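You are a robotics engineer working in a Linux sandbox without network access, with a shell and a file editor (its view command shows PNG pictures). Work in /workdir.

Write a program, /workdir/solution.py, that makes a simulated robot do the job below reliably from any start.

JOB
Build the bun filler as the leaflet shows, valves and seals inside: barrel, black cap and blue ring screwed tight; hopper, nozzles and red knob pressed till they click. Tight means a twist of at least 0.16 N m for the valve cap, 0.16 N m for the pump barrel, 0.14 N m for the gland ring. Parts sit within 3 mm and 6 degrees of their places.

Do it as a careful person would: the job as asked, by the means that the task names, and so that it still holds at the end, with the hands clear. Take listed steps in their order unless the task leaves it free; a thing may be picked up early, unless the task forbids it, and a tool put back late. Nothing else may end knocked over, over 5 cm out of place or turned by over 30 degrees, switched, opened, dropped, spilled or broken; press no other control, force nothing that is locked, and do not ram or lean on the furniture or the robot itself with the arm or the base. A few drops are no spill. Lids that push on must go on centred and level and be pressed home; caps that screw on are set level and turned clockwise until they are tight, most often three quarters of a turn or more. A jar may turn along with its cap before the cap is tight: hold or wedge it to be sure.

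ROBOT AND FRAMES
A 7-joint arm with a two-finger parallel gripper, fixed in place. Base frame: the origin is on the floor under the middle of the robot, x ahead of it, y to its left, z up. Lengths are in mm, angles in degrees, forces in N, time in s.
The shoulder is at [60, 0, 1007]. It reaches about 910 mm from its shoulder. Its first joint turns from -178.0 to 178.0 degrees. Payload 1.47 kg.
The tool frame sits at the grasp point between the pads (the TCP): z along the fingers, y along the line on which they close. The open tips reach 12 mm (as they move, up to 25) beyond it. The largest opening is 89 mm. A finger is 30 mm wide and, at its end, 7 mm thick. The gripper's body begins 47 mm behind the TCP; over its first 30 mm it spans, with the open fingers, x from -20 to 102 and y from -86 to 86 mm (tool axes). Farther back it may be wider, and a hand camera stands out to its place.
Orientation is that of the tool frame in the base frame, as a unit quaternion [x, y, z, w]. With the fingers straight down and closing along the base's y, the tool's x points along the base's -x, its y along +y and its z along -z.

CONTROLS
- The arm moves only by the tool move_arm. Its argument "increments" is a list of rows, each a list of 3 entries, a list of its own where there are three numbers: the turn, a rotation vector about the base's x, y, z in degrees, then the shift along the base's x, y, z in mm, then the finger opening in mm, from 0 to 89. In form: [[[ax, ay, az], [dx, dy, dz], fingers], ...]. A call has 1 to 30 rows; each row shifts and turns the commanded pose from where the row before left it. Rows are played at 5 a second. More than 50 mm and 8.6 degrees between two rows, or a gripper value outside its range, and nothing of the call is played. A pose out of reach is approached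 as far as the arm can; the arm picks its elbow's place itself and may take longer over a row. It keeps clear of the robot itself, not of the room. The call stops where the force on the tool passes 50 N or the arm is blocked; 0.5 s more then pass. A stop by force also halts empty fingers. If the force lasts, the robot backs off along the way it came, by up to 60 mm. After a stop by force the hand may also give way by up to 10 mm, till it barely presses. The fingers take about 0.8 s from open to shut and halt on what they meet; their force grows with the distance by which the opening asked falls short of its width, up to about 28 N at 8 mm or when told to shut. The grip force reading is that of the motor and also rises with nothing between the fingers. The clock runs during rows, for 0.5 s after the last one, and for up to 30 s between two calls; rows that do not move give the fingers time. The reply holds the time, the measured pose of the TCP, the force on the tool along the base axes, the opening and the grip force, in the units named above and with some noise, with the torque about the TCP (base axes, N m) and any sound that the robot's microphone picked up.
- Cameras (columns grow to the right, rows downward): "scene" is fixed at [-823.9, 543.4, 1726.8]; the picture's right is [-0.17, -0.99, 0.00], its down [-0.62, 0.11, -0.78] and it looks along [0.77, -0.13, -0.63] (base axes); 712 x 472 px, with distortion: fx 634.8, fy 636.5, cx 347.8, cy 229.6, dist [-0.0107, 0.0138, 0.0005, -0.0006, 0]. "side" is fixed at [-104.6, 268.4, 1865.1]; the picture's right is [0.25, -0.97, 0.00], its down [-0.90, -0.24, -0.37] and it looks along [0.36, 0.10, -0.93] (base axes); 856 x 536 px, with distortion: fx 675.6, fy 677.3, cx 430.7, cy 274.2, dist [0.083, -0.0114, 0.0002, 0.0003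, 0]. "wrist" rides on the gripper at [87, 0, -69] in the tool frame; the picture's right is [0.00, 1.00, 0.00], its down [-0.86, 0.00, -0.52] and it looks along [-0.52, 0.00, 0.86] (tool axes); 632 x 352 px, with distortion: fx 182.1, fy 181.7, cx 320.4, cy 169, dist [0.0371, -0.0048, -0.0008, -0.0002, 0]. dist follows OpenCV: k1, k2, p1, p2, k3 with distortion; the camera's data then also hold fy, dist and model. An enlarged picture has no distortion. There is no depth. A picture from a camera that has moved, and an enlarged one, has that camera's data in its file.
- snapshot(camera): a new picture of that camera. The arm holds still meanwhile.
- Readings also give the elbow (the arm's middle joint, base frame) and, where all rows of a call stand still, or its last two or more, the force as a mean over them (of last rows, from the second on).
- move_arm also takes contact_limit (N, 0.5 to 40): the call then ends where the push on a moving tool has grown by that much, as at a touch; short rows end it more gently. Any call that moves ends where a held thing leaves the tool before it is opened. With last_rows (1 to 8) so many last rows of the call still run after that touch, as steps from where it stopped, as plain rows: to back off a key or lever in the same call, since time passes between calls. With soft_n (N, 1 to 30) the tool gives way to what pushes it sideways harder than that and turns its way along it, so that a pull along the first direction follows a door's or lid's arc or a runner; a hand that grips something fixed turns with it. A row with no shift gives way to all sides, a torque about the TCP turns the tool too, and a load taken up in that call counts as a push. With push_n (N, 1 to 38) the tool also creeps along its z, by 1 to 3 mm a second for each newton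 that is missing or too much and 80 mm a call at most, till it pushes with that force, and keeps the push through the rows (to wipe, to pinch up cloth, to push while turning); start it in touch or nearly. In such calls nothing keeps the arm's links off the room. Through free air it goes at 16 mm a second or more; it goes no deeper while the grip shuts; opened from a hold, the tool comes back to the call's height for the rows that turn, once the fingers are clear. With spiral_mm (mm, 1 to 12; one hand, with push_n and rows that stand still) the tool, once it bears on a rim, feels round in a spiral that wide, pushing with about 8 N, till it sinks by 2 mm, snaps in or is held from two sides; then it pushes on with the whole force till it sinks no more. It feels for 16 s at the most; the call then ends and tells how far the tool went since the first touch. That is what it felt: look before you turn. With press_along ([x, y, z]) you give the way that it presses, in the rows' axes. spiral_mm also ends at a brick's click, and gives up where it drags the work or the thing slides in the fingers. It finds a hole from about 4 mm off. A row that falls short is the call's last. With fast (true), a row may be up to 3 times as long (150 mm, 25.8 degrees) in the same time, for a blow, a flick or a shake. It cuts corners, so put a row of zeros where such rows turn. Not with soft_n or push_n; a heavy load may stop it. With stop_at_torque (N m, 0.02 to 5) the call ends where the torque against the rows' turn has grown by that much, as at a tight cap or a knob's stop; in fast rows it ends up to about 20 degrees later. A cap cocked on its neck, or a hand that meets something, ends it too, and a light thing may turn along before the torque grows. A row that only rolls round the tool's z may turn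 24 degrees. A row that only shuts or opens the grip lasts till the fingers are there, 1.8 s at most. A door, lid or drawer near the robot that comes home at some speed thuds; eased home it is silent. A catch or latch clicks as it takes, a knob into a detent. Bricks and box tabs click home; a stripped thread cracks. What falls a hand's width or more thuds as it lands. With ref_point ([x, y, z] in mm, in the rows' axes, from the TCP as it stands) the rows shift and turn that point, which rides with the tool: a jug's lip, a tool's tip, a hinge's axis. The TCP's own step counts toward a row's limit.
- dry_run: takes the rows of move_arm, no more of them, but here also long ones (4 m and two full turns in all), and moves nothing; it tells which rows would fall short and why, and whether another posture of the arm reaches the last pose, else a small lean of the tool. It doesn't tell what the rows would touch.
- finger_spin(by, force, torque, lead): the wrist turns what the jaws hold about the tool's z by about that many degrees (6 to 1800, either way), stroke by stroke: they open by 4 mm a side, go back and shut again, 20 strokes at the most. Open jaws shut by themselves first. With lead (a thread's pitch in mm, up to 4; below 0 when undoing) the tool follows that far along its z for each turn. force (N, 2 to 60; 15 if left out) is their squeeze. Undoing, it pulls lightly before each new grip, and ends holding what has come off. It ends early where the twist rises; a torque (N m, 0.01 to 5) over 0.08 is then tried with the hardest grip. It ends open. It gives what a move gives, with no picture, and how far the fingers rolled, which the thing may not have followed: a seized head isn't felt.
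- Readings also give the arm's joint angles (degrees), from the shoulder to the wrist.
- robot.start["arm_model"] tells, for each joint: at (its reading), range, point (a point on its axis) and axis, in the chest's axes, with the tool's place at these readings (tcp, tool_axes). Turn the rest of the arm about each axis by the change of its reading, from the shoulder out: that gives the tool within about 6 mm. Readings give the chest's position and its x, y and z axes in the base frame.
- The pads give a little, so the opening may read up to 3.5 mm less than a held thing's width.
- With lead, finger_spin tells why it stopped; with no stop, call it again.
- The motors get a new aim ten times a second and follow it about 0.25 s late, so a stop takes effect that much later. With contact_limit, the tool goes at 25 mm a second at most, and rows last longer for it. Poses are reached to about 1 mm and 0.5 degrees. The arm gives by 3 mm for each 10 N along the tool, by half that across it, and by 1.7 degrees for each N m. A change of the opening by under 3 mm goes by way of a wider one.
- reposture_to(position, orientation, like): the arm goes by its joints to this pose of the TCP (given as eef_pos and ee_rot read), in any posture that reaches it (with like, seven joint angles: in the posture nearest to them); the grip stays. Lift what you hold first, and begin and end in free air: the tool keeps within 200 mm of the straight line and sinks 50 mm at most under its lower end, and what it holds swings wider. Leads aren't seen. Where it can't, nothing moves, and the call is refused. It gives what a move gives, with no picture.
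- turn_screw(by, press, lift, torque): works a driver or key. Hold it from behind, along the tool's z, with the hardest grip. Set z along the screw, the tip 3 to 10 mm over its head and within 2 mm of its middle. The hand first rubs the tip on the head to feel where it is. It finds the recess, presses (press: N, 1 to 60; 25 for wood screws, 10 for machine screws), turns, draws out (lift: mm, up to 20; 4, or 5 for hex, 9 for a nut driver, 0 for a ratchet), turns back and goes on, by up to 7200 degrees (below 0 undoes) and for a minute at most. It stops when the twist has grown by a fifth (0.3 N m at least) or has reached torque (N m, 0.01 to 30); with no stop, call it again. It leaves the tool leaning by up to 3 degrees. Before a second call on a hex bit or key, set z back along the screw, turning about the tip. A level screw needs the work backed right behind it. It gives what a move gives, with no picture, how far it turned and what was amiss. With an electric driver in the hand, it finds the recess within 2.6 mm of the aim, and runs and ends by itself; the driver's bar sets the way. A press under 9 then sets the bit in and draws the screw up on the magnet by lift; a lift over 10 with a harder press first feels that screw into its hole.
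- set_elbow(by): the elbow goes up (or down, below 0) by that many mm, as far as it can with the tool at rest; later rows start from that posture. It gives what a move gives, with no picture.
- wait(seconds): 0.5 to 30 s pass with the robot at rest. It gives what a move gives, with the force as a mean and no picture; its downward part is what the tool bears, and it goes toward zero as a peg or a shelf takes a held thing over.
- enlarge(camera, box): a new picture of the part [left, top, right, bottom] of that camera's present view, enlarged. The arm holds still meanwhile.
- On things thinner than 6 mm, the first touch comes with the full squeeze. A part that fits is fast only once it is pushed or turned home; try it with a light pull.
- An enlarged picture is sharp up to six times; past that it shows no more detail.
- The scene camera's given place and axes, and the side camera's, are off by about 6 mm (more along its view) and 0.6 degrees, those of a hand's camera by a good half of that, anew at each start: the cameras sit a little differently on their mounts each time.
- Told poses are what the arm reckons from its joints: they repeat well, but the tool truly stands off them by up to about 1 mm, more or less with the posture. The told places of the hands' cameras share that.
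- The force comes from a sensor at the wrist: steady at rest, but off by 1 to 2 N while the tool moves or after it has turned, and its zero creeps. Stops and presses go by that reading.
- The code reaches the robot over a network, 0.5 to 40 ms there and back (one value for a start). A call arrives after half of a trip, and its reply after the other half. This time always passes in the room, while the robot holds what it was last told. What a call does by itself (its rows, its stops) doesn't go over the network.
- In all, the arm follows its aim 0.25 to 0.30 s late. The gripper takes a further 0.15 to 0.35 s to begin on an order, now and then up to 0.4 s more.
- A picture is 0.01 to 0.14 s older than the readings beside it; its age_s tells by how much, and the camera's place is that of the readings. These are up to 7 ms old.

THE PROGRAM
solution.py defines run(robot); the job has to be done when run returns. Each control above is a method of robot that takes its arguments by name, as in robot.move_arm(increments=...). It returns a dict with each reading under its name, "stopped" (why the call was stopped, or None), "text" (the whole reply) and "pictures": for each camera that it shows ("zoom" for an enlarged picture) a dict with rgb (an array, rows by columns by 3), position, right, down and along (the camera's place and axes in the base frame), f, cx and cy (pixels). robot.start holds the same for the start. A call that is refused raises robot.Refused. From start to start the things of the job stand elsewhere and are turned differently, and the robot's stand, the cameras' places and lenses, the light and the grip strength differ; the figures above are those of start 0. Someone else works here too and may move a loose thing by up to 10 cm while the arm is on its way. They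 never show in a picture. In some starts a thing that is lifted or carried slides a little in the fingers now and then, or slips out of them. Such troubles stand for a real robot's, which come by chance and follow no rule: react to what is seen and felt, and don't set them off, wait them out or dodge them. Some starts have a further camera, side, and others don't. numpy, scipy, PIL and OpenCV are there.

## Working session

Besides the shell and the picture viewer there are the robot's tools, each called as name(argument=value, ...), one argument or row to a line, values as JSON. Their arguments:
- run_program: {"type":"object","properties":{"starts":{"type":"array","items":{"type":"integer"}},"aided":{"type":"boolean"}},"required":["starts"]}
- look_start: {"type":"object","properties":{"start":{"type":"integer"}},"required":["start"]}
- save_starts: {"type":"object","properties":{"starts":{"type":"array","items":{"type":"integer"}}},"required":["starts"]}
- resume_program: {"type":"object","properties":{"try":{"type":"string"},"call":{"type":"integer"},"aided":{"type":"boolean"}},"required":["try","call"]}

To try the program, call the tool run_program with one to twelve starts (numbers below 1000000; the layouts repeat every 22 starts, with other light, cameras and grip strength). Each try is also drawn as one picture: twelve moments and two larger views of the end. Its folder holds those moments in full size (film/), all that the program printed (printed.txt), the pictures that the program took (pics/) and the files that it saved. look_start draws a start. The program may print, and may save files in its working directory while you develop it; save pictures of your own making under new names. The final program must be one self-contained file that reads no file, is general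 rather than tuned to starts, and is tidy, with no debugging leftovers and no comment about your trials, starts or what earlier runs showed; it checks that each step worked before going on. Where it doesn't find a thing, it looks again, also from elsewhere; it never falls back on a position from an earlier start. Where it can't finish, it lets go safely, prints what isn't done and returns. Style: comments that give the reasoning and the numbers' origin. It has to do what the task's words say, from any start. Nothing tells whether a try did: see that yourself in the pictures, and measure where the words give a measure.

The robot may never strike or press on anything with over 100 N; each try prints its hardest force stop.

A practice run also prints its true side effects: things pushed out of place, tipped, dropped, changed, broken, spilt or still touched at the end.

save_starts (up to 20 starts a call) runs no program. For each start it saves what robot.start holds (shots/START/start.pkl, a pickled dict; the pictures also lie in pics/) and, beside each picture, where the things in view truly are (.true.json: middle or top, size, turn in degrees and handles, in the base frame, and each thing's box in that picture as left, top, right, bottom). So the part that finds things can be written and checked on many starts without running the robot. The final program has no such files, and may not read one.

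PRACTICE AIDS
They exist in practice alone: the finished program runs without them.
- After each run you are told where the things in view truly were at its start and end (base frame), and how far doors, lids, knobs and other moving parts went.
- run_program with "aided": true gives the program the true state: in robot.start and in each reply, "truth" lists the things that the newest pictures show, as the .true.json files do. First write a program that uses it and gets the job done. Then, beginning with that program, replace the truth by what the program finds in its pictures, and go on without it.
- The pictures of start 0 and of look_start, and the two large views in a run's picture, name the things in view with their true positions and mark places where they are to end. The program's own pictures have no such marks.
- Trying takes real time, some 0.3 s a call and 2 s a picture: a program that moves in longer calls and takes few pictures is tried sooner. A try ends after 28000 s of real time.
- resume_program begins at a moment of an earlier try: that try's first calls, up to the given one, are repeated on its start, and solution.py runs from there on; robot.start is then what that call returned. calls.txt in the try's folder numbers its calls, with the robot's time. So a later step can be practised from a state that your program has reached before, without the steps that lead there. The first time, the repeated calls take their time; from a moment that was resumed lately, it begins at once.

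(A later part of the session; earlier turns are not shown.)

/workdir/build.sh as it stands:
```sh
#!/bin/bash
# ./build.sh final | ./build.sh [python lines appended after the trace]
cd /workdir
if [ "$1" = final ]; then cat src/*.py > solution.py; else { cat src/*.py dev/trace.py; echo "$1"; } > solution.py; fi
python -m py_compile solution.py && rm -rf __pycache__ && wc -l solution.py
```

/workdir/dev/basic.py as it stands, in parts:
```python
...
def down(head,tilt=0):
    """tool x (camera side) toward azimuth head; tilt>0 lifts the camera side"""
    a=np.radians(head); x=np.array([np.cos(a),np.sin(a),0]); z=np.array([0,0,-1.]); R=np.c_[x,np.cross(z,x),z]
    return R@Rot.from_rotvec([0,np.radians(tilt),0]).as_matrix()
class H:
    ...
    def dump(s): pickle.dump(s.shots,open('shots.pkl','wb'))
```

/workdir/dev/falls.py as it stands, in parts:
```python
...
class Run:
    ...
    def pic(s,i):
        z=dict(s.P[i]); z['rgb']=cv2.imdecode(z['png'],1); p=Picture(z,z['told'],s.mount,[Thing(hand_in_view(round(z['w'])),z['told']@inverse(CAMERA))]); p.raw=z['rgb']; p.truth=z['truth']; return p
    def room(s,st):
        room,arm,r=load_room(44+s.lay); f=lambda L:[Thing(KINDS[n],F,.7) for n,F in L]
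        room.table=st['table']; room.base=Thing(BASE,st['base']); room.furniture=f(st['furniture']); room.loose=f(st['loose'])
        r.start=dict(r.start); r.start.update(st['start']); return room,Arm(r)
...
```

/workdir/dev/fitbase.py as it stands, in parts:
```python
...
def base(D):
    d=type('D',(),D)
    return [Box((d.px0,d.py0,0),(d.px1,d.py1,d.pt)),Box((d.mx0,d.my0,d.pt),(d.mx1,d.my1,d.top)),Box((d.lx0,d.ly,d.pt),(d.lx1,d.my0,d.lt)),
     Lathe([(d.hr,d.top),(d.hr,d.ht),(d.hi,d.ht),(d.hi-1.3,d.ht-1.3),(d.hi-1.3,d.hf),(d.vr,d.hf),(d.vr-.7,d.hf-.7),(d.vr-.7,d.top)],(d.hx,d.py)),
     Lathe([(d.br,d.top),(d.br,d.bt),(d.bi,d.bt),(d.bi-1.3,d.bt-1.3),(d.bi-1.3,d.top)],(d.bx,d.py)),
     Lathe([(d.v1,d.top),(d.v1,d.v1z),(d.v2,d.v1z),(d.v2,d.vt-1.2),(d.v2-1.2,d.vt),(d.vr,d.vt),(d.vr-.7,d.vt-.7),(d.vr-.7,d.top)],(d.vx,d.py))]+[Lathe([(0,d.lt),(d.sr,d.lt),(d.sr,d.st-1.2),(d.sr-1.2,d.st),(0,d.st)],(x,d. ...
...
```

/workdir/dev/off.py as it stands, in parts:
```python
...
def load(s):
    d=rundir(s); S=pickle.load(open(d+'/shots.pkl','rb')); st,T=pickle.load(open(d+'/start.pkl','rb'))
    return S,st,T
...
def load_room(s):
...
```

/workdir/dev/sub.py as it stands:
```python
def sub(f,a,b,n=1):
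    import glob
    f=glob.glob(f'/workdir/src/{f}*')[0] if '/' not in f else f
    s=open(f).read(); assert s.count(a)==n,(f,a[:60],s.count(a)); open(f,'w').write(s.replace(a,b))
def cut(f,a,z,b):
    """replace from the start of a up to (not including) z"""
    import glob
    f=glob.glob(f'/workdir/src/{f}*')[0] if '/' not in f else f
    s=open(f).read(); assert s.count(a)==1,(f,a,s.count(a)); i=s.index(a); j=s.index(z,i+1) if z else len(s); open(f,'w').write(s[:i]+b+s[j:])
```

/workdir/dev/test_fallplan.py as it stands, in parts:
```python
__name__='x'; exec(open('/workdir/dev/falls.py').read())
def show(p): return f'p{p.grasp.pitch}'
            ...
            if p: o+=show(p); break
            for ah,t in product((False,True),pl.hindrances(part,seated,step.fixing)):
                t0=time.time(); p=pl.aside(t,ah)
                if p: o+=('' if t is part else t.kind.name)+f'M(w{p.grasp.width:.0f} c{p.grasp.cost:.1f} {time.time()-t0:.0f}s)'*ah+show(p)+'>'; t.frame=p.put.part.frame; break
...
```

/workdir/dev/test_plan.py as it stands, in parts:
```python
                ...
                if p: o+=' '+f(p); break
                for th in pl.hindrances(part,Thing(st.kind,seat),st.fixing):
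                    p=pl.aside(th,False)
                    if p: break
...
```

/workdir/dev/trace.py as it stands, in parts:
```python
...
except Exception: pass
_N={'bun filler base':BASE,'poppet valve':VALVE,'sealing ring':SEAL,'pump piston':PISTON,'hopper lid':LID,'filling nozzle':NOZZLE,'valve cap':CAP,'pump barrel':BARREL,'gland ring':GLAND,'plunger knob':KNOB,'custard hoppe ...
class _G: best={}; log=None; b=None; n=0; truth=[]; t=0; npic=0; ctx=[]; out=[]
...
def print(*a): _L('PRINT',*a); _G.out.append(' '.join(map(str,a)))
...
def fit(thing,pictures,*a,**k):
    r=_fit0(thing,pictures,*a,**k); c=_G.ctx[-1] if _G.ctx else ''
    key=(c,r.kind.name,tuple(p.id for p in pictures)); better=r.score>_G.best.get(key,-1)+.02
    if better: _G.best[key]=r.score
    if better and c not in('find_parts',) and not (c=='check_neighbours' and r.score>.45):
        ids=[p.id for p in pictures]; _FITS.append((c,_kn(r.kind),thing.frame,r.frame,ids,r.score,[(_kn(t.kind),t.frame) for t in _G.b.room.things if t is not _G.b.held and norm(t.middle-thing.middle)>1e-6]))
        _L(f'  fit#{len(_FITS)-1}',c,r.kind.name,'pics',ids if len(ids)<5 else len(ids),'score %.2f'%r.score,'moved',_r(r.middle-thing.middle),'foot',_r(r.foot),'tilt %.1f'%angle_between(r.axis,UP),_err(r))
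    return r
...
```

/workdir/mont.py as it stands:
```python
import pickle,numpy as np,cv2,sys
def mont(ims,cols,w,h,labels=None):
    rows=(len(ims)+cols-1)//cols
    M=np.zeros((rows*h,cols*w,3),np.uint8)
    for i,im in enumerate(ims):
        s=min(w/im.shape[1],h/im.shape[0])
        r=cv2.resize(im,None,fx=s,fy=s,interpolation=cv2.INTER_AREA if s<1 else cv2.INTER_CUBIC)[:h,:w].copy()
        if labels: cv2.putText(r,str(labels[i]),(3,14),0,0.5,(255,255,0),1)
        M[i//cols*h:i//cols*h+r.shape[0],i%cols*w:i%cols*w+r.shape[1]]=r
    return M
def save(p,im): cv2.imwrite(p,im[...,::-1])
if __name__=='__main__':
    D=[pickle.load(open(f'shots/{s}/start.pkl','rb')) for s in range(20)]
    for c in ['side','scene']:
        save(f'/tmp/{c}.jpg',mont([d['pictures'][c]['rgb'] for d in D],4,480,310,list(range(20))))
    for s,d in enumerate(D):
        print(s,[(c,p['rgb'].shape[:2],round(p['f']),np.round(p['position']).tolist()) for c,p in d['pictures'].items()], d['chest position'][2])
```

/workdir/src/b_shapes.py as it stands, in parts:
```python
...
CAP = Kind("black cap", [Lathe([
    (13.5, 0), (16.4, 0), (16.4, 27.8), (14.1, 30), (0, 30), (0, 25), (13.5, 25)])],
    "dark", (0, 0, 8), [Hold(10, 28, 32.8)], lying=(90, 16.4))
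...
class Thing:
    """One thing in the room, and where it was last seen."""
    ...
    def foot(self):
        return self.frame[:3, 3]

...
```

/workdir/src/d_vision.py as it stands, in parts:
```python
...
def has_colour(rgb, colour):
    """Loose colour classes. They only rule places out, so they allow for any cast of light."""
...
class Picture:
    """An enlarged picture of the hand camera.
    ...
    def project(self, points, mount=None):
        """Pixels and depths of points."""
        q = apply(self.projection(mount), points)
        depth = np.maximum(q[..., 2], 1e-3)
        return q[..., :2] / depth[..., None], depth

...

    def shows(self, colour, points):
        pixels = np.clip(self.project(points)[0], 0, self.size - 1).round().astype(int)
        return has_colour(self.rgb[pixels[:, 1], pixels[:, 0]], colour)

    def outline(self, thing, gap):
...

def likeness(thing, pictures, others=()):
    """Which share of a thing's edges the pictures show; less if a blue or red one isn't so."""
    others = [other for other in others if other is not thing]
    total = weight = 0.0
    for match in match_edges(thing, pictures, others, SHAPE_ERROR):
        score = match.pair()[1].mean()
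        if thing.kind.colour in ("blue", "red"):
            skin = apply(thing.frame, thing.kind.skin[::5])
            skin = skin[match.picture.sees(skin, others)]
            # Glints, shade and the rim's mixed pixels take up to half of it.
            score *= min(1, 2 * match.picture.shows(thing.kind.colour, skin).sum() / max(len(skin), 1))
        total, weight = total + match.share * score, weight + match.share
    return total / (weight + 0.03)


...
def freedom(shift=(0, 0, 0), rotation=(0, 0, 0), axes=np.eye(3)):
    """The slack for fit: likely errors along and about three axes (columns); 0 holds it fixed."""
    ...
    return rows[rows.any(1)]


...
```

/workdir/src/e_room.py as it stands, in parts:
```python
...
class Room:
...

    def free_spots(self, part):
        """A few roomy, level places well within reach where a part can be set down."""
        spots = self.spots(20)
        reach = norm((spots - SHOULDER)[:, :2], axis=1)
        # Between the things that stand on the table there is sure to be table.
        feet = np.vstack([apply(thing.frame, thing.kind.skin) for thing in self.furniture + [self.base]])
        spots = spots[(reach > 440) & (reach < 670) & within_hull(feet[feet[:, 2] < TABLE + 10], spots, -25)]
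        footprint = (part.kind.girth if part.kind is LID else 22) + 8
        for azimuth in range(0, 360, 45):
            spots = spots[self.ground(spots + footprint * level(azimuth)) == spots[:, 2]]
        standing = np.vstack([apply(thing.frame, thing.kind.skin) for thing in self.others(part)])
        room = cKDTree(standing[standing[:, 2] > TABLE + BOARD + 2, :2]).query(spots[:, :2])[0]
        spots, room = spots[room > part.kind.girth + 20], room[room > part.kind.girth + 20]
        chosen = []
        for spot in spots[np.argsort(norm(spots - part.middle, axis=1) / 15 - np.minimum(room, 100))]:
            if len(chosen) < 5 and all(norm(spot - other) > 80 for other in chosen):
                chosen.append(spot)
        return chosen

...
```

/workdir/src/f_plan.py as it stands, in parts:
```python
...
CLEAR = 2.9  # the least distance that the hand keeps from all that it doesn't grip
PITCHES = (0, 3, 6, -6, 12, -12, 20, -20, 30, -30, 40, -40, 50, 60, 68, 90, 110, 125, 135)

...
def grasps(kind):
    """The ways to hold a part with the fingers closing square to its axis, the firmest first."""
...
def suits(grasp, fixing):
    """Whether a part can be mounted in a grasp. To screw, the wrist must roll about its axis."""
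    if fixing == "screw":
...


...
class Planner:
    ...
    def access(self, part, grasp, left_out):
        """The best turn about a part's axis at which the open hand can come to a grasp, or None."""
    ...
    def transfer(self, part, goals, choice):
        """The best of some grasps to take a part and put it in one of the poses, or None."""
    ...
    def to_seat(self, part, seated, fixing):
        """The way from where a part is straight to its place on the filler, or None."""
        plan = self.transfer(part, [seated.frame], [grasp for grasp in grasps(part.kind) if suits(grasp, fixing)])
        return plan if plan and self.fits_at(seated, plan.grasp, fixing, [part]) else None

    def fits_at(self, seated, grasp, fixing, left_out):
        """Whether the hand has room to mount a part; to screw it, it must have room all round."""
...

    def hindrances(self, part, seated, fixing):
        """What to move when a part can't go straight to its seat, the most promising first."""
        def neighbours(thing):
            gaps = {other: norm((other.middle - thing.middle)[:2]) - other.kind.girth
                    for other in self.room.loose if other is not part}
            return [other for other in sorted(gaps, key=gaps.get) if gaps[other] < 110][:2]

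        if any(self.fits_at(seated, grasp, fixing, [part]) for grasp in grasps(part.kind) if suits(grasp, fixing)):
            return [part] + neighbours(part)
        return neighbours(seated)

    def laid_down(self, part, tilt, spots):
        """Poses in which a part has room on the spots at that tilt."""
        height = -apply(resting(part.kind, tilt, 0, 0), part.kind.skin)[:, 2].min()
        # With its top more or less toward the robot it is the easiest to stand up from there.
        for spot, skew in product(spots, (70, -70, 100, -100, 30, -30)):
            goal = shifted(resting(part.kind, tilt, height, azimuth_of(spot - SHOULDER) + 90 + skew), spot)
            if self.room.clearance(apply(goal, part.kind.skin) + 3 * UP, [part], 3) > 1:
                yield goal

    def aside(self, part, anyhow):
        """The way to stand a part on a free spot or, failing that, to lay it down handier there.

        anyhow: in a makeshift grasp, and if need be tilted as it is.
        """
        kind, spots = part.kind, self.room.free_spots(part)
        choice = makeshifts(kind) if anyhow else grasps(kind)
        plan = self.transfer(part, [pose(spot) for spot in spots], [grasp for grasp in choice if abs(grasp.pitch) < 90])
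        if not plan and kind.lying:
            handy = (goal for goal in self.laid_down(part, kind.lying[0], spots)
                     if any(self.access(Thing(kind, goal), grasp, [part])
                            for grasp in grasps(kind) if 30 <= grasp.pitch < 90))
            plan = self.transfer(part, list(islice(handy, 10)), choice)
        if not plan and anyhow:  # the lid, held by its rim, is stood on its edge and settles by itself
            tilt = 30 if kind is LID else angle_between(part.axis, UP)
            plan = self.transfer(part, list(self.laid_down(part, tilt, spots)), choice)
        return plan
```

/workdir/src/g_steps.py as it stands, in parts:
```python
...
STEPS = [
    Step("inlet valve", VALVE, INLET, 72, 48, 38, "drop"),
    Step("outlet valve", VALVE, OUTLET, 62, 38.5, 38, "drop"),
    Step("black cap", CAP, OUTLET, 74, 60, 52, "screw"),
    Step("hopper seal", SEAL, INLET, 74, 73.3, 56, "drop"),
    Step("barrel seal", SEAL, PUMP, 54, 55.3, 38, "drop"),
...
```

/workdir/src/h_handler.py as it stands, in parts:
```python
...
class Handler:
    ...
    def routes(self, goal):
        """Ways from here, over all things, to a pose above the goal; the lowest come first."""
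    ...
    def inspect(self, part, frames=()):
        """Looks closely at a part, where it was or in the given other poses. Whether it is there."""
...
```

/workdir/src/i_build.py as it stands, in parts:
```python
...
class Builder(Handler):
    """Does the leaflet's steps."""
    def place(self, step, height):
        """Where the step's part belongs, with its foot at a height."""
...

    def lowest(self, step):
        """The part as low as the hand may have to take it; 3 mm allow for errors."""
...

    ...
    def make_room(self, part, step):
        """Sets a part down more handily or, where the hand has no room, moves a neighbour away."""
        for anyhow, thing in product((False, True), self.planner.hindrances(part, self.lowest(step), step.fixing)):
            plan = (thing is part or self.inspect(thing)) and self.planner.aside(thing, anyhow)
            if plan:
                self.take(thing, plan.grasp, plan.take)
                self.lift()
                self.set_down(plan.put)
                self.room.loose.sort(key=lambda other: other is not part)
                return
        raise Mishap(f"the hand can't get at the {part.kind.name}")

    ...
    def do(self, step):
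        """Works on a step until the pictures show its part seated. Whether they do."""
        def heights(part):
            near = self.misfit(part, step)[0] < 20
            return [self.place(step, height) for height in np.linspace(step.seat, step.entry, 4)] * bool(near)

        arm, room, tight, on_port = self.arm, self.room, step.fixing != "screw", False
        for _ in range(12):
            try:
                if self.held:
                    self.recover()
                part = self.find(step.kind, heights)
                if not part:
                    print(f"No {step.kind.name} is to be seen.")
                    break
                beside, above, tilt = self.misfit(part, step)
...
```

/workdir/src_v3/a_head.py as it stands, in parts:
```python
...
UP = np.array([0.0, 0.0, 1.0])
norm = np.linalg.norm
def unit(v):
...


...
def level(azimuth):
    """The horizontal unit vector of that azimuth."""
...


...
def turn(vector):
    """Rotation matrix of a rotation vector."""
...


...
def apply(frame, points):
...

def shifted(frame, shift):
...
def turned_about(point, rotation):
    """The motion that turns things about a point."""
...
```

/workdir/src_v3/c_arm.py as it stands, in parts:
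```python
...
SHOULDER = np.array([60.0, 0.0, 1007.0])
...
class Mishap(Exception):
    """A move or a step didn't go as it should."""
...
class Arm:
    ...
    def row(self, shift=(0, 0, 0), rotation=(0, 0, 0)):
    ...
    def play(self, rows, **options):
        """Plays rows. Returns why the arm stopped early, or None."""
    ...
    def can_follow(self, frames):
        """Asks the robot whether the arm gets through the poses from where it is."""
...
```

```bash
cd /workdir; grep -v "  \. \|check_neigh\| base pics" runs/022_start51/log.txt | cut -c1-250 | sed 's/, /,/g; s/\.0\b//g' | head -120
```

```text
   0    0 ==== STEP 0 black cap
   8  592.4   fit#1 inspect black cap pics [0,2] score 0.63 moved [-0.1,-0.4,0.8] foot [521.3,324.1,771.8] tilt 0.9 ERR [0.2,-0.7,2.5] true tilt 180
   8  592.4  > to_seat None cpu 0.7
  16  597.5   fit#3 inspect seal pics [4,6] score 0.74 moved [0.4,0.3,2.1] foot [484.5,303.2,793.2] tilt 30.9 ERR [-0.1,-0.1,0.5] true tilt 32
  16  597.5  > aside None cpu 6.2
  24  608.1   fit#5 inspect piston pics [8,10] score 0.72 moved [-0.2,0.1,0.1] foot [492.3,270.7,778.1] tilt 0.1 ERR [0.2,-0.4,0.3] true tilt 0
  24  608.1  > aside p0 w12 tilt 0 g[0,0,118.9] c0 take [32,510,897,-0,0,-0] o28 c0 put [46,665,867,-0,0,0] o28 c0 cpu 0.7
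  28  612.9   fit#6 take piston pics [12] score 0.72 moved [-0.1,-0.1,-0] foot [492.1,270.6,778.1] tilt 0.1 ERR [0.1,-0.5,0.3] true tilt 0
  35  627.4   fit#7 check_hold piston pics [13] score 0.71 moved [-0.1,0,0.3] foot [520.1,480.3,783.7] tilt 0 ERR [0,-0.7,0.9] true tilt 0
  35  627.4  > check_hold in hand [-0.1,-0,-0] axis [-0,-0.1,-0] cpu 0.6
  41  634  > lower short 3.4 off [0.3,0.1] cpu 0
  51  641.1   fit#9 inspect black cap pics [14,16] score 0.62 moved [-0,0.2,-0.4] foot [521.3,324.3,771.4] tilt 0.9 ERR [0.2,-0.5,2.1] true tilt 180
  51  641.1  > to_seat None cpu 0.3
  51  641.1  > aside p0 w33 tilt 0 g[0,0,37.5] c0.8 take [35,564,809,-3,-1,0] o49 c0.3 put [54,472,777,-0,0,0] o49 c0 cpu 1.2
  55  649   fit#10 take black cap pics [18] score 0.63 moved [-0.3,-0.4,0.1] foot [521,323.8,771.5] tilt 0.9 ERR [-0.1,-1,2.2] true tilt 180
  62  663.6   fit#11 check_hold black cap pics [19] score 0.57 moved [0.1,0.5,0] foot [340.2,380.9,773.4] tilt 1.3 ERR [-0.6,-0.8,2.1] true tilt 179
  62  663.6  > check_hold in hand [0.5,-0.3,-0.2] axis [1.4,0.1,0] cpu 0.7
  66  668.8  > lower short 4.8 off [-0.1,-0] cpu 0
  76  676.7   fit#12 inspect black cap pics [20,22] score 0.61 moved [0.4,0.6,-0.3] foot [340.2,380.3,741.5] tilt 1 ERR [-0.7,-0.5,2.2] true tilt 180
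  76  676.7  > to_seat None cpu 0.2
  76  676.7  > aside p0 w33 tilt 0 g[0,0,34.5] c0 take [54,473,776,0,-0,1] o49 c0 put [54,472,774,-0,0,0] o49 c0 cpu 0
  80  684.6   fit#13 take black cap pics [24] score 0.62 moved [0,-0.3,0.2] foot [340.2,379.9,741.7] tilt 1 ERR [-0.7,-0.8,2.4] true tilt 180
  88  699   fit#14 check_hold black cap pics [25] score 0.56 moved [-0.5,-0.2,-0.4] foot [339.8,379.8,775.3] tilt 0.4 ERR [-0.2,-1.1,2] true tilt 179
  88  699  > check_hold in hand [-0.4,-0.2,-0.1] axis [0.2,-0.1,-0] cpu 0.6
  92  705.1  > lower short 4.9 off [-0.1,-0.7] cpu 0
 102  713.3   fit#15 inspect black cap pics [26,28] score 0.61 moved [0.2,0.5,-0.4] foot [340.1,379.7,741.5] tilt 0.7 ERR [-0.7,-0.1,2.2] true tilt 180
 102  713.3  > to_seat None cpu 0.2
 102  713.3  > aside p0 w33 tilt 0 g[0,0,34.5] c0 take [54,472,776,-0,0,1] o49 c0 put [54,472,774,-0,0,0] o49 c0 cpu 0
 106  720.5   fit#16 take black cap pics [30] score 0.60 moved [0.2,-0.1,0.2] foot [340.3,379.6,741.7] tilt 0.7 ERR [-0.6,-0.3,2.4] true tilt 180
 116  736.7   fit#17 check_hold black cap pics [31] score 0.56 moved [-0.3,-0.1,-0.2] foot [339.9,379.8,775.8] tilt 0.9 ERR [-0,-0.9,2.5] true tilt 180
 116  736.7  > check_hold in hand [-0.7,-0.2,0.3] axis [0.9,-0,-0] cpu 0.6
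 120  741.9  > lower short 4.8 off [-0.1,0.2] cpu 0
 130  750   fit#18 inspect black cap pics [32,34] score 0.62 moved [0.3,1.2,-0.4] foot [340.1,381.4,741.5] tilt 0.7 ERR [-0.7,-0.6,2.2] true tilt 180
 130  750  > to_seat None cpu 0.2
 130  750  > aside p0 w33 tilt 0 g[0,0,34.5] c0 take [54,474,776,-0,0,1] o49 c0 put [54,472,774,-0,0,0] o49 c0 cpu 0
 134  757.9   fit#19 take black cap pics [36] score 0.63 moved [0.1,-0.4,0.2] foot [340.2,381,741.7] tilt 0.7 ERR [-0.6,-0.9,2.4] true tilt 180
 143  773.4   fit#20 check_hold black cap pics [37] score 0.61 moved [-0.6,-0.4,-0.3] foot [338.6,380,775.2] tilt 0.1 ERR [-0.4,-1,1.9] true tilt 179
 143  773.4  > check_hold in hand [-1,-0.2,0.4] axis [0.3,-0,-0] cpu 0.6
 147  778.5  > lower short 4.7 off [0.3,-0.2] cpu 0
 157  785.9   fit#21 inspect black cap pics [38,40] score 0.61 moved [0.7,0.8,-0] foot [341.1,380.4,741.7] tilt 0.6 ERR [-0.1,-0.5,2.4] true tilt 180
 157  785.9  > to_seat None cpu 0.2
 157  785.9  > aside p0 w33 tilt 0 g[0,0,34.5] c0 take [54,473,776,0,-1,0] o49 c0 put [54,472,774,-0,0,0] o49 c0 cpu 0.1
 161  793.3   fit#22 take black cap pics [42] score 0.63 moved [0,0,0.2] foot [341.1,380.5,741.9] tilt 0.6 ERR [-0,-0.4,2.6] true tilt 180
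 171  809.1   fit#23 check_hold black cap pics [43] score 0.59 moved [-0.8,-0.7,-0.4] foot [339.1,379,774.7] tilt 0.7 ERR [-0.8,-0.9,2.4] true tilt 180
 171  809.1  > check_hold in hand [-1.4,-0.2,-0] axis [0.7,-0.1,-0] cpu 0.6
 175  814.3  > lower short 4.7 off [0.7,-0.1] cpu 0
 185  821.7   fit#24 inspect black cap pics [44,46] score 0.62 moved [0,0.7,0] foot [340.6,380.4,741.7] tilt 0.6 ERR [-0.3,-0.5,2.4] true tilt 180
 185  821.7  > to_seat None cpu 0.2
 185  821.7  > aside p0 w33 tilt 0 g[0,0,34.5] c0 take [54,473,776,-0,0,1] o49 c0 put [54,472,774,-0,0,0] o49 c0 cpu 0.1
 189  828.9   fit#25 take black cap pics [48] score 0.62 moved [-0.2,-0.2,0.2] foot [340.4,380.3,741.9] tilt 0.6 ERR [-0.5,-0.7,2.6] true tilt 180
 199  844.9   fit#26 check_hold black cap pics [49] score 0.59 moved [-0.6,-0.4,-0.4] foot [339.7,379.2,775] tilt 0.5 ERR [-0.2,-0.6,1.7] true tilt 179
 199  844.9  > check_hold in hand [-1.1,-0.2,0.4] axis [0.6,-0,-0] cpu 0.7
 203  850.1  > lower short 4.8 off [0.3,-0.1] cpu 0
 213  857.5   fit#27 inspect black cap pics [50,52] score 0.62 moved [0.3,0.8,-0.3] foot [340.5,380.5,741.6] tilt 0.7 ERR [-0.4,-0.3,2.3] true tilt 180
 213  857.5  > to_seat None cpu 0.2
 213  857.5  > aside p0 w33 tilt 0 g[0,0,34.5] c0 take [54,473,776,0,-0,1] o49 c0 put [54,472,774,-0,0,0] o49 c0 cpu 0.1
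 217  864.7   fit#28 take black cap pics [54] score 0.65 moved [-0.2,-0.2,0.2] foot [340.4,380.4,741.7] tilt 0.7 ERR [-0.5,-0.5,2.4] true tilt 180
 227  880.9   fit#29 check_hold black cap pics [55] score 0.61 moved [-0.6,-0.4,-0.2] foot [339.4,379.7,772.9] tilt 0.1 ERR [-0.6,-1.3,1.7] true tilt 179
 227  880.9  > check_hold in hand [-0.5,-0.2,0.4] axis [0.3,-0.1,-0] cpu 0.7
 231  886.1  > lower short 4.8 off [0.2,-0.2] cpu 0
 241  894.1   fit#30 inspect black cap pics [56,58] score 0.61 moved [0.5,0.6,0.1] foot [340.5,380.4,741.9] tilt 0.7 ERR [-0.4,-0.4,2.6] true tilt 180
 241  894.1  > to_seat None cpu 0.2
 241  894.1  > aside p0 w33 tilt 0 g[0,0,34.5] c0 take [54,473,776,0,-0,1] o49 c0 put [54,472,774,-0,0,0] o49 c0 cpu 0.1
 245  901.8   fit#31 take black cap pics [60] score 0.63 moved [0.1,-0.2,0.2] foot [340.6,380.2,742] tilt 0.7 ERR [-0.3,-0.6,2.8] true tilt 180
 253  916.5   fit#32 check_hold black cap pics [61] score 0.60 moved [-0.5,-0.2,-0.5] foot [338.8,380,772.2] tilt 0.5 ERR [-0.1,-0.9,1.9] true tilt 179
 253  916.5  > check_hold in hand [-0.8,-0.3,0.6] axis [0.4,0,-0] cpu 0.7
 257  922.3  > lower short 4.8 off [0.1,-0.4] cpu 0
 267  930.4   fit#33 inspect black cap pics [62,64] score 0.61 moved [0.3,0.6,-0.4] foot [340.4,380.2,741.3] tilt 0.5 ERR [-0.5,0.1,2] true tilt 180
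 267  930.4  > to_seat None cpu 0.2
 267  930.4  > aside p0 w33 tilt 0 g[0,0,34.5] c0 take [54,473,776,-0,0,0] o49 c0 put [54,472,774,-0,0,0] o49 c0 cpu 0.1
 271  937.6   fit#34 take black cap pics [66] score 0.61 moved [0,-0.1,0.2] foot [340.4,380.1,741.5] tilt 0.5 ERR [-0.5,0.1,2.2] true tilt 180
 279  952.3   fit#35 check_hold black cap pics [67] score 0.59 moved [-0.6,-0.4,0.1] foot [339,380.7,776] tilt 0.5 ERR [-0.9,-1.2,1.7] true tilt 179
 279  952.3  > check_hold in hand [-1.1,-0.2,-0.2] axis [0.6,-0.1,-0] cpu 0.7
 283  957.7  > lower short 4.7 off [0.3,0.1] cpu 0
 293  965   fit#36 inspect black cap pics [68,70] score 0.62 moved [0.3,0.9,-0.1] foot [340.5,380.8,741.6] tilt 0.6 ERR [-0.4,-0.1,2.3] true tilt 180
 293  965  > to_seat None cpu 0.2
 293  965  > aside p0 w33 tilt 0 g[0,0,34.5] c0 take [54,473,776,-0,0,1] o49 c0 put [54,472,774,-0,0,0] o49 c0 cpu 0.1
 297  972.3   fit#37 take black cap pics [72] score 0.63 moved [-0,-0.2,0.2] foot [340.5,380.6,741.8] tilt 0.6 ERR [-0.4,-0.3,2.5] true tilt 180
 305  987.8   fit#38 check_hold black cap pics [73] score 0.60 moved [-0.5,-0.2,-0.3] foot [339.4,379.8,775.6] tilt 0.3 ERR [-0.6,-1.2,2.3] true tilt 179
 305  987.8  > check_hold in hand [-0.8,-0.2,0.2] axis [0.3,-0.1,-0.1] cpu 0.6
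 309  993  > lower short 4.6 off [0.2,0.1] cpu 0
 319 1000.1   fit#39 inspect black cap pics [74,76] score 0.62 moved [0.3,0.4,-0.3] foot [340.6,380.4,741.3] tilt 0.2 ERR [-0.4,-0.5,2] true tilt 180
 319 1000.1  > to_seat None cpu 0.2
 319 1000.1  > aside p0 w33 tilt 0 g[0,0,34.5] c0 take [54,473,776,0,-0,0] o49 c0 put [54,472,774,-0,0,0] o49 c0 cpu 0.1
 323 1007.3   fit#40 take black cap pics [78] score 0.63 moved [-0.3,0.1,0.2] foot [340.2,380.6,741.5] tilt 0.2 ERR [-0.7,-0.4,2.2] true tilt 180
 332 1022.5   fit#41 check_hold black cap pics [79] score 0.59 moved [-0.5,-0.3,-0.1] foot [339.3,380.4,773.7] tilt 0.6 ERR [-0.6,-0.5,2.4] true tilt 180
 332 1022.5  > check_hold in hand [-0.9,-0.2,-0.1] axis [0.6,-0,-0.1] cpu 0.6
 337 1028.5  > lower short 4.5 off [0.4,-0.3] cpu 0
 339 1032.4 PRINT FAILED STEP black cap
 339 1032.4 ==== STEP 1 barrel seal
 347 1036.6   fit#42 inspect seal pics [80,82] score 0.67 moved [-0,-0.4,-0] foot [408.7,506.8,748] tilt 0.3 ERR [-0.3,-0.2,0.7] true tilt 0
 347 1036.6  > to_seat p0 w35 tilt 0 g[0,0,25.3] c1.1 take [55,615,773,-0,0,0] o51 c0.4 put [32,509,820,80,0,0] o51 c0.8 cpu 1
 347 1036.6 READY seal ERR [-0.3,-0.2,0.7] true tilt 0
 347 1036.6 ==== STEP 2 blue ring
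 355 1043.3   fit#43 inspect blue ring pics [84,86] score 0.59 moved [-0.2,-0,0.6] foot [597.8,129.1,755.3] tilt 179.1 ERR [-0.1,0.1,-0] true tilt 180
 355 1043.3  > to_seat None cpu 0.2
 355 1043.3  > aside None cpu 12
 363 1060.5   fit#44 inspect nozzle pics [88,90] score 0.59 moved [-0.4,0.2,1.4] foot [592.3,18,738.8] tilt 0 ERR [-0.8,-0,-0.5] true tilt 0
 363 1060.5  > aside p0 w13 tilt 0 g[0,0,46.9] c0 take [2,533,786,0,-0,-0] o29 c0 put [8,444,795,0,0,0] o29 c0 cpu 0.6
 367 1067.9   fit#45 take nozzle pics [92] score 0.63 moved [-0.3,-0.4,-0] foot [592,17.6,738.8] tilt 0 ERR [-1,-0.4,-0.5] true tilt 0
 377 1084.3   fit#46 check_hold nozzle pics [93] score 0.57 moved [-0.5,0.2,0.4] foot [499.4,59.7,783.4] tilt 0.3 ERR [-1.5,-0.2,0.1] true tilt 0
 377 1084.3  > check_hold in hand [-1,-0.2,-0.4] axis [0.1,-0.1,-0] cpu 0.5
 384 1091.7  > lower short 2.5 off [0.3,-0.3] cpu 0
 394 1099.2   fit#47 inspect blue ring pics [94,96] score 0.60 moved [0.1,0.1,0.2] foot [597.9,129.3,755.5] tilt 179.3 ERR [-0,0.2,0.2] true tilt 180
 394 1099.2  > to_seat None cpu 0
 394 1099.2  > aside None cpu 18.7
 394 1099.2  > aside p165 w44 tilt 179 g[6.9,0,-13.8] c0.8 take [14,550,769,-60,12,7] o60 c0.8 put [-16,462,778,0,-1,15] o60 c0.3 cpu 44.8
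 398 1137.8   fit#48 take blue ring pics [98] score 0.60 moved [0.2,-0.2,0.2] foot [598.1,129.1,755.7] tilt 179.3 ERR [0.1,0,0.4] true tilt 180
 407 1154   fit#49 check_hold blue ring pics [99] score 0.51 moved [-0.3,0.3,-0.3] foot [510.4,-126.4,795.7] tilt 178.7 ERR [-0.7,-0.4,0.5] true tilt 179
 407 1154  > check_hold in hand [0.2,-0.2,2.8] axis [-1.2,-0,0.3] cpu 0.6
 414 1162  > lower short 2.3 off [-0.2,-0.5] cpu 0
 424 1169.9   fit#50 inspect blue ring pics [100,102] score 0.57 moved [0.3,0.5,0.1] foot [510.8,-127.3,763.6] tilt 179 ERR [-0.3,-0.4,0.3] true tilt 180
 424 1169.9  > to_seat None cpu 0
 424 1169.9  > aside None cpu 12.1
 424 1169.9  > aside p-120 w44 tilt 90 g[10.9,0,-16] c1.7 take [-17,469,780,91,59,2] o60 c1.6 put [-15,487,781,30,-15,26] o60 c0.3 cpu 23.1
 428 1209.7   fit#51 take blue ring pics [104] score 0.60 moved [-0,-0.4,0.1] foot [510.8,-127.7,763.7] tilt 179 ERR [-0.3,-0.8,0.4] true tilt 180
 437 1228.1   fit#52 check_hold blue ring pics [105] score 0.64 moved [0.1,0.2,0.1] foot [515.4,-129.6,804.4] tilt 92.6 ERR [-0.3,-0.6,0.8] true tilt 91
 437 1228.1  > check_hold in hand [0.2,-0.2,-0.4] axis [1.3,0.1,2.1] cpu 0.6
 443 1234.7  > lower short 3 off [0.4,-0.3] cpu 0
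 453 1242.9   fit#53 inspect blue ring pics [106,108] score 0.59 moved [2.5,-13,0.2] foot [517.7,-142.5,769.9] tilt 88.6 ERR [-1,-0.9,0.8] true tilt 90
```

```bash
cd /workdir && cat > Q <<'EOF'
#!/bin/bash
# ./Q run from to : planning/inspection lines only
awk -v a=${2:-0} -v b=${3:-99999} '$1>=a && $1<=b' runs/$1/log.txt | grep "inspect \|> to_seat\|> aside\|PRINT\|====\|READY\|find_parts\|!!\|DONE" | grep -v " base pics" | sed 's/, /,/g; s/\.0\b//g; s/ pics \[[0-9,]*\]//; s/ moved \[[^]]*\]//; s/ q \[[^]]*\]//; s/^ *\([0-9]*\) *[0-9.]* */\1 /' | cut -c1-170
EOF
chmod +x Q; ./Q 022_start51 453; python dev/fits.py 022_start51 p20 p22 p0 p2 && cp /tmp/m.jpg /tmp/a.jpg; grep -m1 "inspect black cap" runs/020_start69/log.txt runs/020_start70/log.txt | cut -c1-100
```

```text
453 fit#53 inspect blue ring score 0.59 foot [517.7,-142.5,769.9] tilt 88.6 ERR [-1,-0.9,0.8] true tilt 90
453 > to_seat None cpu 0
453 > aside p-30 w44 tilt 0 g[5.6,0,29.3] c4.4 take [-19,456,775,31,41,-45] o60 c2.3 put [-15,462,777,0,-0,30] o60 c0.3 cpu 3.9
483 fit#56 inspect blue ring score 0.62 foot [500.6,-119.8,748] tilt 1.1 ERR [-0.3,-0.9,0.7] true tilt 0
483 > to_seat p0 w44 tilt 0 g[0,0,26] c0 take [-15,457,774,-0,0,1] o60 c0.2 put [32,509,887,-0,0,0] o60 c0 cpu 0.1
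483 READY blue ring ERR [-0.3,-0.9,0.7] true tilt 0
483 ==== STEP 3 lid
491 fit#58 inspect lid score 0.35 foot [615.8,310.2,771.6] tilt 165.2 ERR [2.7,-0.3,-3.6] true tilt 154
491 fit#59 inspect lid score 0.40 foot [616.9,311.1,775.5] tilt 159.7 ERR [5.3,0.9,0.8] true tilt 154
491 fit#60 inspect lid score 0.53 foot [610.4,309.4,773.7] tilt 151.5 ERR [0.9,-0.2,-0.1] true tilt 154
491 > find_parts ('lid',[([618,312,759],152,0.68)]) cpu 2
491 > to_seat None cpu 0.4
491 > aside None cpu 0.1
499 fit#63 inspect red knob score 0.68 foot [529.6,242.2,777.4] tilt 0.3 ERR [-0.5,-0.8,-0.4] true tilt 0
499 > aside p0 w32 tilt 0 g[0,0,28.6] c0 take [27,528,806,-80,-0,-0] o48 c2.1 put [39,668,769,40,0,0] o48 c0.5 cpu 1.4
528 fit#67 inspect lid score 0.54 foot [610.4,309.5,773.9] tilt 151.4 ERR [0.9,-0.1,0.1] true tilt 154
528 > to_seat None cpu 0.1
528 > aside None cpu 0.2
536 fit#68 inspect red knob score 0.58 foot [581.1,420.9,739] tilt 0.4 ERR [0.2,-0.1,-0.7] true tilt 0
536 > aside p0 w32 tilt 0 g[0,0,28.6] c0 take [39,670,768,40,0,0] o48 c0.5 put [39,668,769,40,0,0] o48 c0.5 cpu 1.2
567 fit#72 inspect lid score 0.52 foot [610.4,309.5,773.6] tilt 151.4 ERR [0.9,-0,-0.1] true tilt 154
567 > to_seat None cpu 0.1
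567 > aside None cpu 0.1
575 fit#73 inspect red knob score 0.59 foot [580.4,421.8,738.9] tilt 0.3 ERR [-0.5,-0.2,-0.9] true tilt 0
575 > aside p0 w32 tilt 0 g[0,0,28.6] c0 take [39,670,768,40,0,0] o48 c0.5 put [39,668,769,40,0,0] o48 c0.5 cpu 1.1
606 fit#77 inspect lid score 0.53 foot [610.4,309.6,773.9] tilt 151.4 ERR [0.9,0.1,0.1] true tilt 154
606 > to_seat None cpu 0.1
606 > aside None cpu 0.2
614 fit#78 inspect red knob score 0.59 foot [580.2,421.2,738.8] tilt 0.3 ERR [0.3,-0.8,-1] true tilt 0
614 > aside p0 w32 tilt 0 g[0,0,28.6] c0 take [39,669,767,40,0,0] o48 c0.5 put [39,668,769,40,0,0] o48 c0.5 cpu 1
643 fit#82 inspect lid score 0.52 foot [610.4,309.5,773.8] tilt 151.4 ERR [0.9,-0,0.1] true tilt 154
643 > to_seat None cpu 0.1
643 > aside None cpu 0.1
651 fit#83 inspect red knob score 0.60 foot [579.8,421.7,738.8] tilt 0.3 ERR [-0.2,-0.3,-1] true tilt 0
651 > aside p0 w32 tilt 0 g[0,0,28.6] c0 take [39,669,767,40,0,0] o48 c0.5 put [39,668,769,40,0,0] o48 c0.5 cpu 1.1
682 fit#87 inspect lid score 0.52 foot [610.5,309.5,773.7] tilt 151.4 ERR [1,0,-0.1] true tilt 154
682 > find_parts ('lid',[([618,312,760],152,0.68)]) cpu 2
682 > to_seat None cpu 0.1
682 > aside None cpu 0.2
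690 fit#88 inspect red knob score 0.61 foot [579.8,421.7,738.8] tilt 0.4 ERR [-0.1,-0.4,-1] true tilt 0
690 > aside p0 w32 tilt 0 g[0,0,28.6] c0 take [39,669,767,40,0,0] o48 c0.6 put [39,668,769,40,0,0] o48 c0.5 cpu 1.1
719 fit#92 inspect lid score 0.53 foot [610.4,309.4,773.6] tilt 151.4 ERR [0.9,-0.1,-0.2] true tilt 154
719 > to_seat None cpu 0.1
719 > aside None cpu 0.1
727 fit#93 inspect red knob score 0.60 foot [580.4,421.9,739.2] tilt 0.4 ERR [-0.5,-0.1,-0.6] true tilt 0
727 > aside p0 w32 tilt 0 g[0,0,28.6] c0 take [39,670,768,40,0,0] o48 c0.5 put [39,668,769,40,0,0] o48 c0.5 cpu 1.1
758 fit#97 inspect lid score 0.50 foot [610.4,309.7,773.9] tilt 151.2 ERR [0.9,0.2,0.1] true tilt 154
758 > find_parts ('lid',[([618,312,759],152,0.69)]) cpu 2
758 > to_seat None cpu 0.1
758 > aside None cpu 0.1
766 fit#98 inspect red knob score 0.60 foot [580.2,421.3,739] tilt 0.4 ERR [0.3,-0.7,-0.8] true tilt 0
766 > aside p0 w32 tilt 0 g[0,0,28.6] c0 take [39,670,768,40,0,0] o48 c0.5 put [39,668,769,40,0,0] o48 c0.5 cpu 1
796 fit#102 inspect lid score 0.52 foot [610.6,309.7,773.5] tilt 151.8 ERR [1.1,-0.1,-0.3] true tilt 154
796 > find_parts ('lid',[([618,312,759],152,0.69)]) cpu 2.1
796 > to_seat None cpu 0.1
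796 > aside None cpu 0.2
804 fit#103 inspect red knob score 0.62 foot [580.3,421.5,738.7] tilt 0.4 ERR [-0.6,-0.5,-1.1] true tilt 0
804 > aside p0 w32 tilt 0 g[0,0,28.6] c0 take [39,670,767,40,0,0] o48 c0.6 put [39,668,769,40,0,0] o48 c0.5 cpu 1.2
runs/020_start69/log.txt: 184  221.6   fit#27 inspect black cap pics [49, 51] score 0.48 moved [0.0,
runs/020_start70/log.txt: 187  222.1   fit#25 inspect black cap pics [49, 51] score 0.61 moved [-0.1
```

```bash
cd /workdir && cat > /tmp/cap.py <<'EOF'
__name__='x'; exec(open('/workdir/dev/falls.py').read())
import re
C=[]
for f in sorted(glob.glob('/workdir/runs/02[0-2]*/log.txt')+glob.glob('/workdir/runs/019*/log.txt')):
    n=f.split('/')[3]; F=pickle.load(open(f'/workdir/runs/{n}/states.pkl','rb'))[1]; R=None; seen=set()
    for c,k,f0,f1,ids,sc,oth in F:
        if c=='inspect' and k=='black cap' and sc>.45 and tuple(ids) not in seen and len(seen)<4:
            R=R or Run(n); seen.add(tuple(ids)); P=[R.pic(i) for i in ids]; t=[t for t in P[0].truth if t['name']=='valve cap']
            for p in P: p.screens=[]; del p.truth
            C.append((n,f1,[(p.raw,p.focal,p.centre,p.told,p.mount) for p in P],t and t[0]['tilt']))
pickle.dump(C,open('/workdir/dev/caps.pkl','wb'))
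ims=[]
for n,f1,P,tilt in C:
    raw,focal,c,told,mount=P[0]; p=Picture(dict(rgb=raw,f=focal,cx=c[0]+.5,cy=c[1]+.5),told,mount,[]); c,d=p.project(Thing(CAP,f1).middle); k=55/(28*p.focal/d)
    im=cv2.warpAffine(raw,np.array([[k,0,55-c[0]*k],[0,k,55-c[1]*k]]),(110,110),flags=cv2.INTER_AREA); im=np.uint8(np.clip(im*2.2,0,255)); cv2.putText(im,f'{n[-2:]} {tilt}',(2,12),0,.4,(255,0,0),1); ims.append(im)
while len(ims)%11: ims.append(0*ims[0])
cv2.imwrite('/tmp/m.jpg',np.vstack([np.hstack(ims[i:i+11]) for i in range(0,len(ims),11)])[...,::-1],[1,92])
EOF
python /tmp/cap.py
```

```text
(no output)
```

View /tmp/m.jpg

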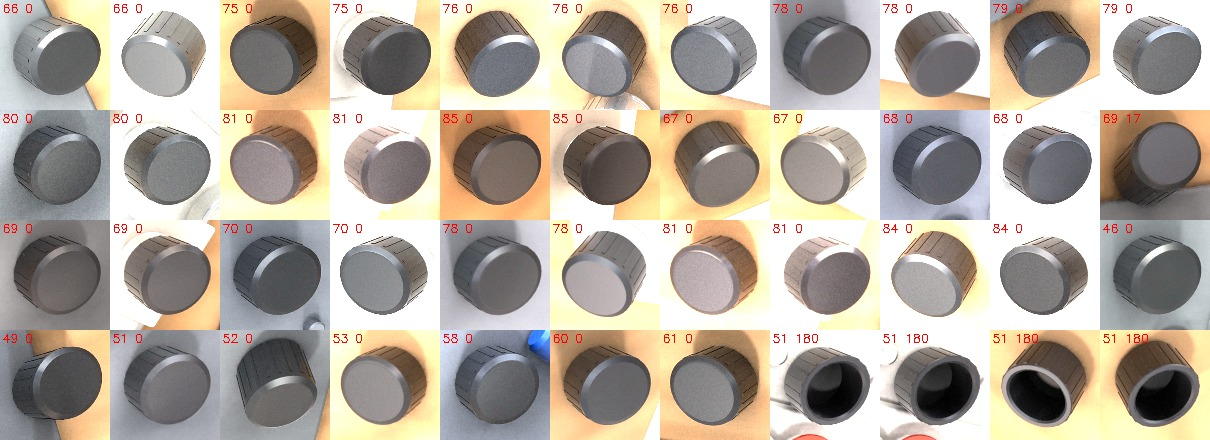

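```bash
cd /workdir && python - <<'EOF'
exec(open('dev/sub.py').read())
sub('d_','''    def shows(self, colour, points):
        pixels = np.clip(self.project(points)[0], 0, self.size - 1).round().astype(int)
        return has_colour(self.rgb[pixels[:, 1], pixels[:, 0]], colour)
''','''    def colours(self, points):
        pixels = np.clip(self.project(points)[0], 0, self.size - 1).round().astype(int)
        return self.rgb[pixels[:, 1], pixels[:, 0]]

    def shows(self, colour, points):
        return has_colour(self.colours(points), colour)
''')
sub('d_','''def likeness(thing, pictures, others=()):
    """Which share of a thing's edges the pictures show; less if a blue or red one isn't so."""''','''def wrong_way_up(cap, picture):
    """How much a picture speaks against the black cap's pose, 0 to 1.

    It has the same edges either way up, but its bore is under half as bright as its rim.
    """
    facing = unit(picture.eye - cap.middle) @ cap.axis
    ring, end = np.array([level(azimuth) for azimuth in range(0, 360, 10)]), CAP.height * (facing > 0) * UP
    inner, rim = (picture.colours(apply(cap.frame, end + radius * ring)).sum(1) for radius in (9, 15))
    hollow = np.percentile(inner, 30) < 0.5 * np.percentile(rim, 30)
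    return abs(facing) * (hollow == (facing > 0))


def likeness(thing, pictures, others=()):
    """Which share of a thing's edges the pictures show; less if its colours are amiss."""''')
sub('d_','''        total, weight = total + match.share * score''','''        if thing.kind is CAP:
            score *= 1 - 0.3 * wrong_way_up(thing, match.picture)
        total, weight = total + match.share * score''')
sub('f_','''        plan = self.transfer(part, [seated.frame], [grasp for grasp in grasps(part.kind) if suits(grasp, fixing)])
        return plan if plan and self.fits_at(seated, plan.grasp, fixing, [part]) else None
''','''        choice = (grasp for grasp in grasps(part.kind) if suits(grasp, fixing)
                  and (fixing != "screw" or self.fits_at(seated, grasp, fixing, [part])))
        return self.transfer(part, [seated.frame], choice)
''')
cut('f_','    def hindrances(','    def laid_down(','''    def hindrances(self, part, seated, fixing):
        """What to move when a part can't go straight to its seat, the most promising first, and where to."""
        def neighbours(thing):
            gaps = {other: norm((other.middle - thing.middle)[:2]) - other.kind.girth
                    for other in self.room.loose if other is not part}
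            return [(other, self.room.free_spots(other, thing.middle, ELBOW_ROOM + other.kind.girth + 10))
                    for other in sorted(gaps, key=gaps.get)[:2] if gaps[other] < ELBOW_ROOM]

        if any(self.fits_at(seated, grasp, fixing, [part]) for grasp in grasps(part.kind) if suits(grasp, fixing)):
            return [(part, self.room.free_spots(part))] + neighbours(part)
        return neighbours(seated)

''')
sub('f_','''PITCHES = (''','''ELBOW_ROOM = 110.0  # the hand with its camera stands out this far from the tool's axis
PITCHES = (''')
sub('f_','ELBOW_ROOM','HAND_SPAN',3)
sub('f_','''    def aside(self, part, anyhow):
        """The way to stand a part on a free spot or''','''    def aside(self, part, spots, anyhow):
        """The way to stand a part on one of the spots or''')
sub('f_','kind, spots = part.kind, self.room.free_spots(part)','kind = part.kind')
sub('e_','''    def free_spots(self, part):
        """A few roomy, level places well within reach where a part can be set down."""
        spots = self.spots(20)
''','''    def free_spots(self, part, away_from=SHOULDER, by=0):
        """A few roomy, level places well within reach where a part can be set down."""
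        spots = self.spots(20)
        spots = spots[norm((spots - away_from)[:, :2], axis=1) > by]
''')
sub('i_','''        for anyhow, thing in product((False, True), self.planner.hindrances(part, self.lowest(step), step.fixing)):
            plan = (thing is part or self.inspect(thing)) and self.planner.aside(thing, anyhow)''','''        hindrances = self.planner.hindrances(part, self.lowest(step), step.fixing)
        for anyhow, (thing, spots) in product((False, True), hindrances):
            plan = (thing is part or self.inspect(thing)) and self.planner.aside(thing, spots, anyhow)''')
sub('i_','for _ in range(12):','for _ in range(16):')
sub('/workdir/dev/test_fallplan.py','for ah,t in','for ah,(t,sp) in'); sub('/workdir/dev/test_fallplan.py','pl.aside(t,ah)','pl.aside(t,sp,ah)')
sub('/workdir/dev/test_plan.py','for th in','for th,sp in'); sub('/workdir/dev/test_plan.py','pl.aside(th,False)','pl.aside(th,sp,False)')
EOF
cat > /tmp/cap2.py <<'EOF'
exec(open('/workdir/dev/off.py').read())
out=[]
for n,f1,P,tilt in pickle.load(open('/workdir/dev/caps.pkl','rb')):
    P=[Picture(dict(rgb=raw,f=focal,cx=c[0]+.5,cy=c[1]+.5),told,mount,[]) for raw,focal,c,told,mount in P]; cap=Thing(CAP,f1)
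    ring=np.array([level(a) for a in range(0,360,10)]); r=[]
    for p in P:
        i,o=(p.colours(apply(f1,30*UP+k*ring)).sum(1) for k in (9,15)); r.append(np.percentile(i,30)/np.percentile(o,30))
    over=turned_about(CAP.middle,turn([0,180,0])); s=[fit(Thing(CAP,f),P,freedom((3,3,3),(9,9,0),f[:3,:3]),blur=4).score for f in (f1,f1@over)]
    out.append(f'{tilt}:{r[0]:.2f},{r[1]:.2f} {s[0]:.2f}/{s[1]:.2f}')
print(' | '.join(out))
EOF
python /tmp/cap2.py
```

```text
0:0.91,1.10 0.58/0.35 | 0:1.26,0.76 0.73/0.44 | 0:1.32,1.06 0.55/0.35 | 0:1.01,1.36 0.67/0.42 | 0:0.96,1.48 0.73/0.44 | 0:1.43,0.94 0.68/0.42 | 0:1.49,1.00 0.71/0.42 | 0:1.00,1.17 0.52/0.33 | 0:0.83,1.57 0.68/0.41 | 0:1.04,0.97 0.64/0.39 | 0:1.05,1.26 0.71/0.44 | 0:1.16,1.28 0.58/0.37 | 0:1.26,1.51 0.68/0.41 | 0:1.31,0.94 0.56/0.36 | 0:0.86,1.13 0.65/0.40 | 0:1.47,1.20 0.57/0.34 | 0:1.07,1.28 0.61/0.38 | 0:1.16,1.08 0.63/0.38 | 0:1.37,1.09 0.68/0.40 | 0:0.99,1.18 0.62/0.38 | 0:0.99,1.39 0.71/0.43 | 17:1.61,1.13 0.48/0.29 | 0:1.13,1.23 0.54/0.33 | 0:1.22,1.34 0.66/0.40 | 0:0.96,1.16 0.61/0.38 | 0:1.25,1.09 0.70/0.44 | 0:1.02,1.14 0.51/0.32 | 0:1.60,0.84 0.66/0.39 | 0:1.29,0.93 0.57/0.36 | 0:0.91,1.20 0.69/0.43 | 0:1.23,0.94 0.74/0.46 | 0:1.31,1.06 0.69/0.43 | 0:0.93,1.17 0.57/0.36 | 0:0.97,1.31 0.56/0.34 | 0:1.09,1.37 0.55/0.34 | 0:0.98,1.11 0.59/0.37 | 0:1.32,1.11 0.55/0.35 | 0:1.21,1.29 0.59/0.36 | 0:1.09,1.09 0.54/0.33 | 0:1.53,1.17 0.56/0.34 | 180:0.10,0.10 0.46/0.61 | 180:0.10,0.10 0.45/0.59 | 180:0.07,0.08 0.45/0.61 | 180:0.08,0.06 0.46/0.62
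```

```bash
cd /workdir && python - <<'EOF'
exec(open('dev/sub.py').read())
sub('d_','its bore is under half as bright as its rim','its bore is a tenth as bright as its rim'); sub('d_','< 0.5 * np.percentile(rim, 30)','< 0.4 * np.percentile(rim, 30)')
EOF
cat >> dev/trace.py <<'EOF'
def chaos(table):
    """dev only: table maps the base's rough (x, y) to the steps whose part is let go on its way"""
    hover=Builder.hover; done=set()
    def h(s,step):
        i=STEPS.index(step); arm=s.arm; drops=table[min(table,key=lambda k:norm(s.room.base.foot[:2]-k))]
        if i in drops and i not in done:
            done.add(i); rng=np.random.default_rng(int(abs(s.room.base.foot[0])*1000)+i); put=s.planner.access(s.lowest(step),s.grasp,[s.held])
            goal=shifted(put.tool,s.place(step,step.entry+35)[:3,3]-put.part.foot)
            rows=arm.rows(next(r for r in s.routes(goal) if arm.can_follow(r)))+[arm.row()]*4; k=rng.integers(3,len(rows)-5)
            arm.play(rows[:k]+[[r[0],r[1],min(89.,s.grasp.width+14)] for r in rows[k:k+5]]); arm.play([arm.row()]*2); raise Mishap('DEV DROP')
        return hover(s,step)
    Builder.hover=h
EOF
python - <<'EOF'
exec(open('/workdir/dev/off.py').read())
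print({s%22:tuple(int(v) for v in load_room(s)[0].base.foot[:2]) for s in range(44,64)})
EOF
```

```text
{0: (334, 443), 1: (378, 425), 2: (310, 417), 3: (434, 568), 4: (437, 505), 5: (410, 476), 6: (489, 374), 7: (516, 254), 8: (392, 308), 9: (405, 397), 10: (349, 463), 11: (441, 355), 12: (380, 383), 13: (407, 447), 14: (406, 561), 15: (369, 433), 16: (337, 455), 17: (339, 508), 18: (454, 427), 19: (468, 394)}
```

```bash
cd /workdir && ./build.sh "GO_ON=True; MAXREAL=7000; chaos({(410,476):[0,4,8],(489,374):[3,7,11],(516,254):[1,5,10],(392,308):[2,6,12],(441,355):[3,8,9],(406,561):[2,4,7],(337,455):[5,9,10],(339,508):[2,6,8]})"
```

```text
2137 solution.py
```

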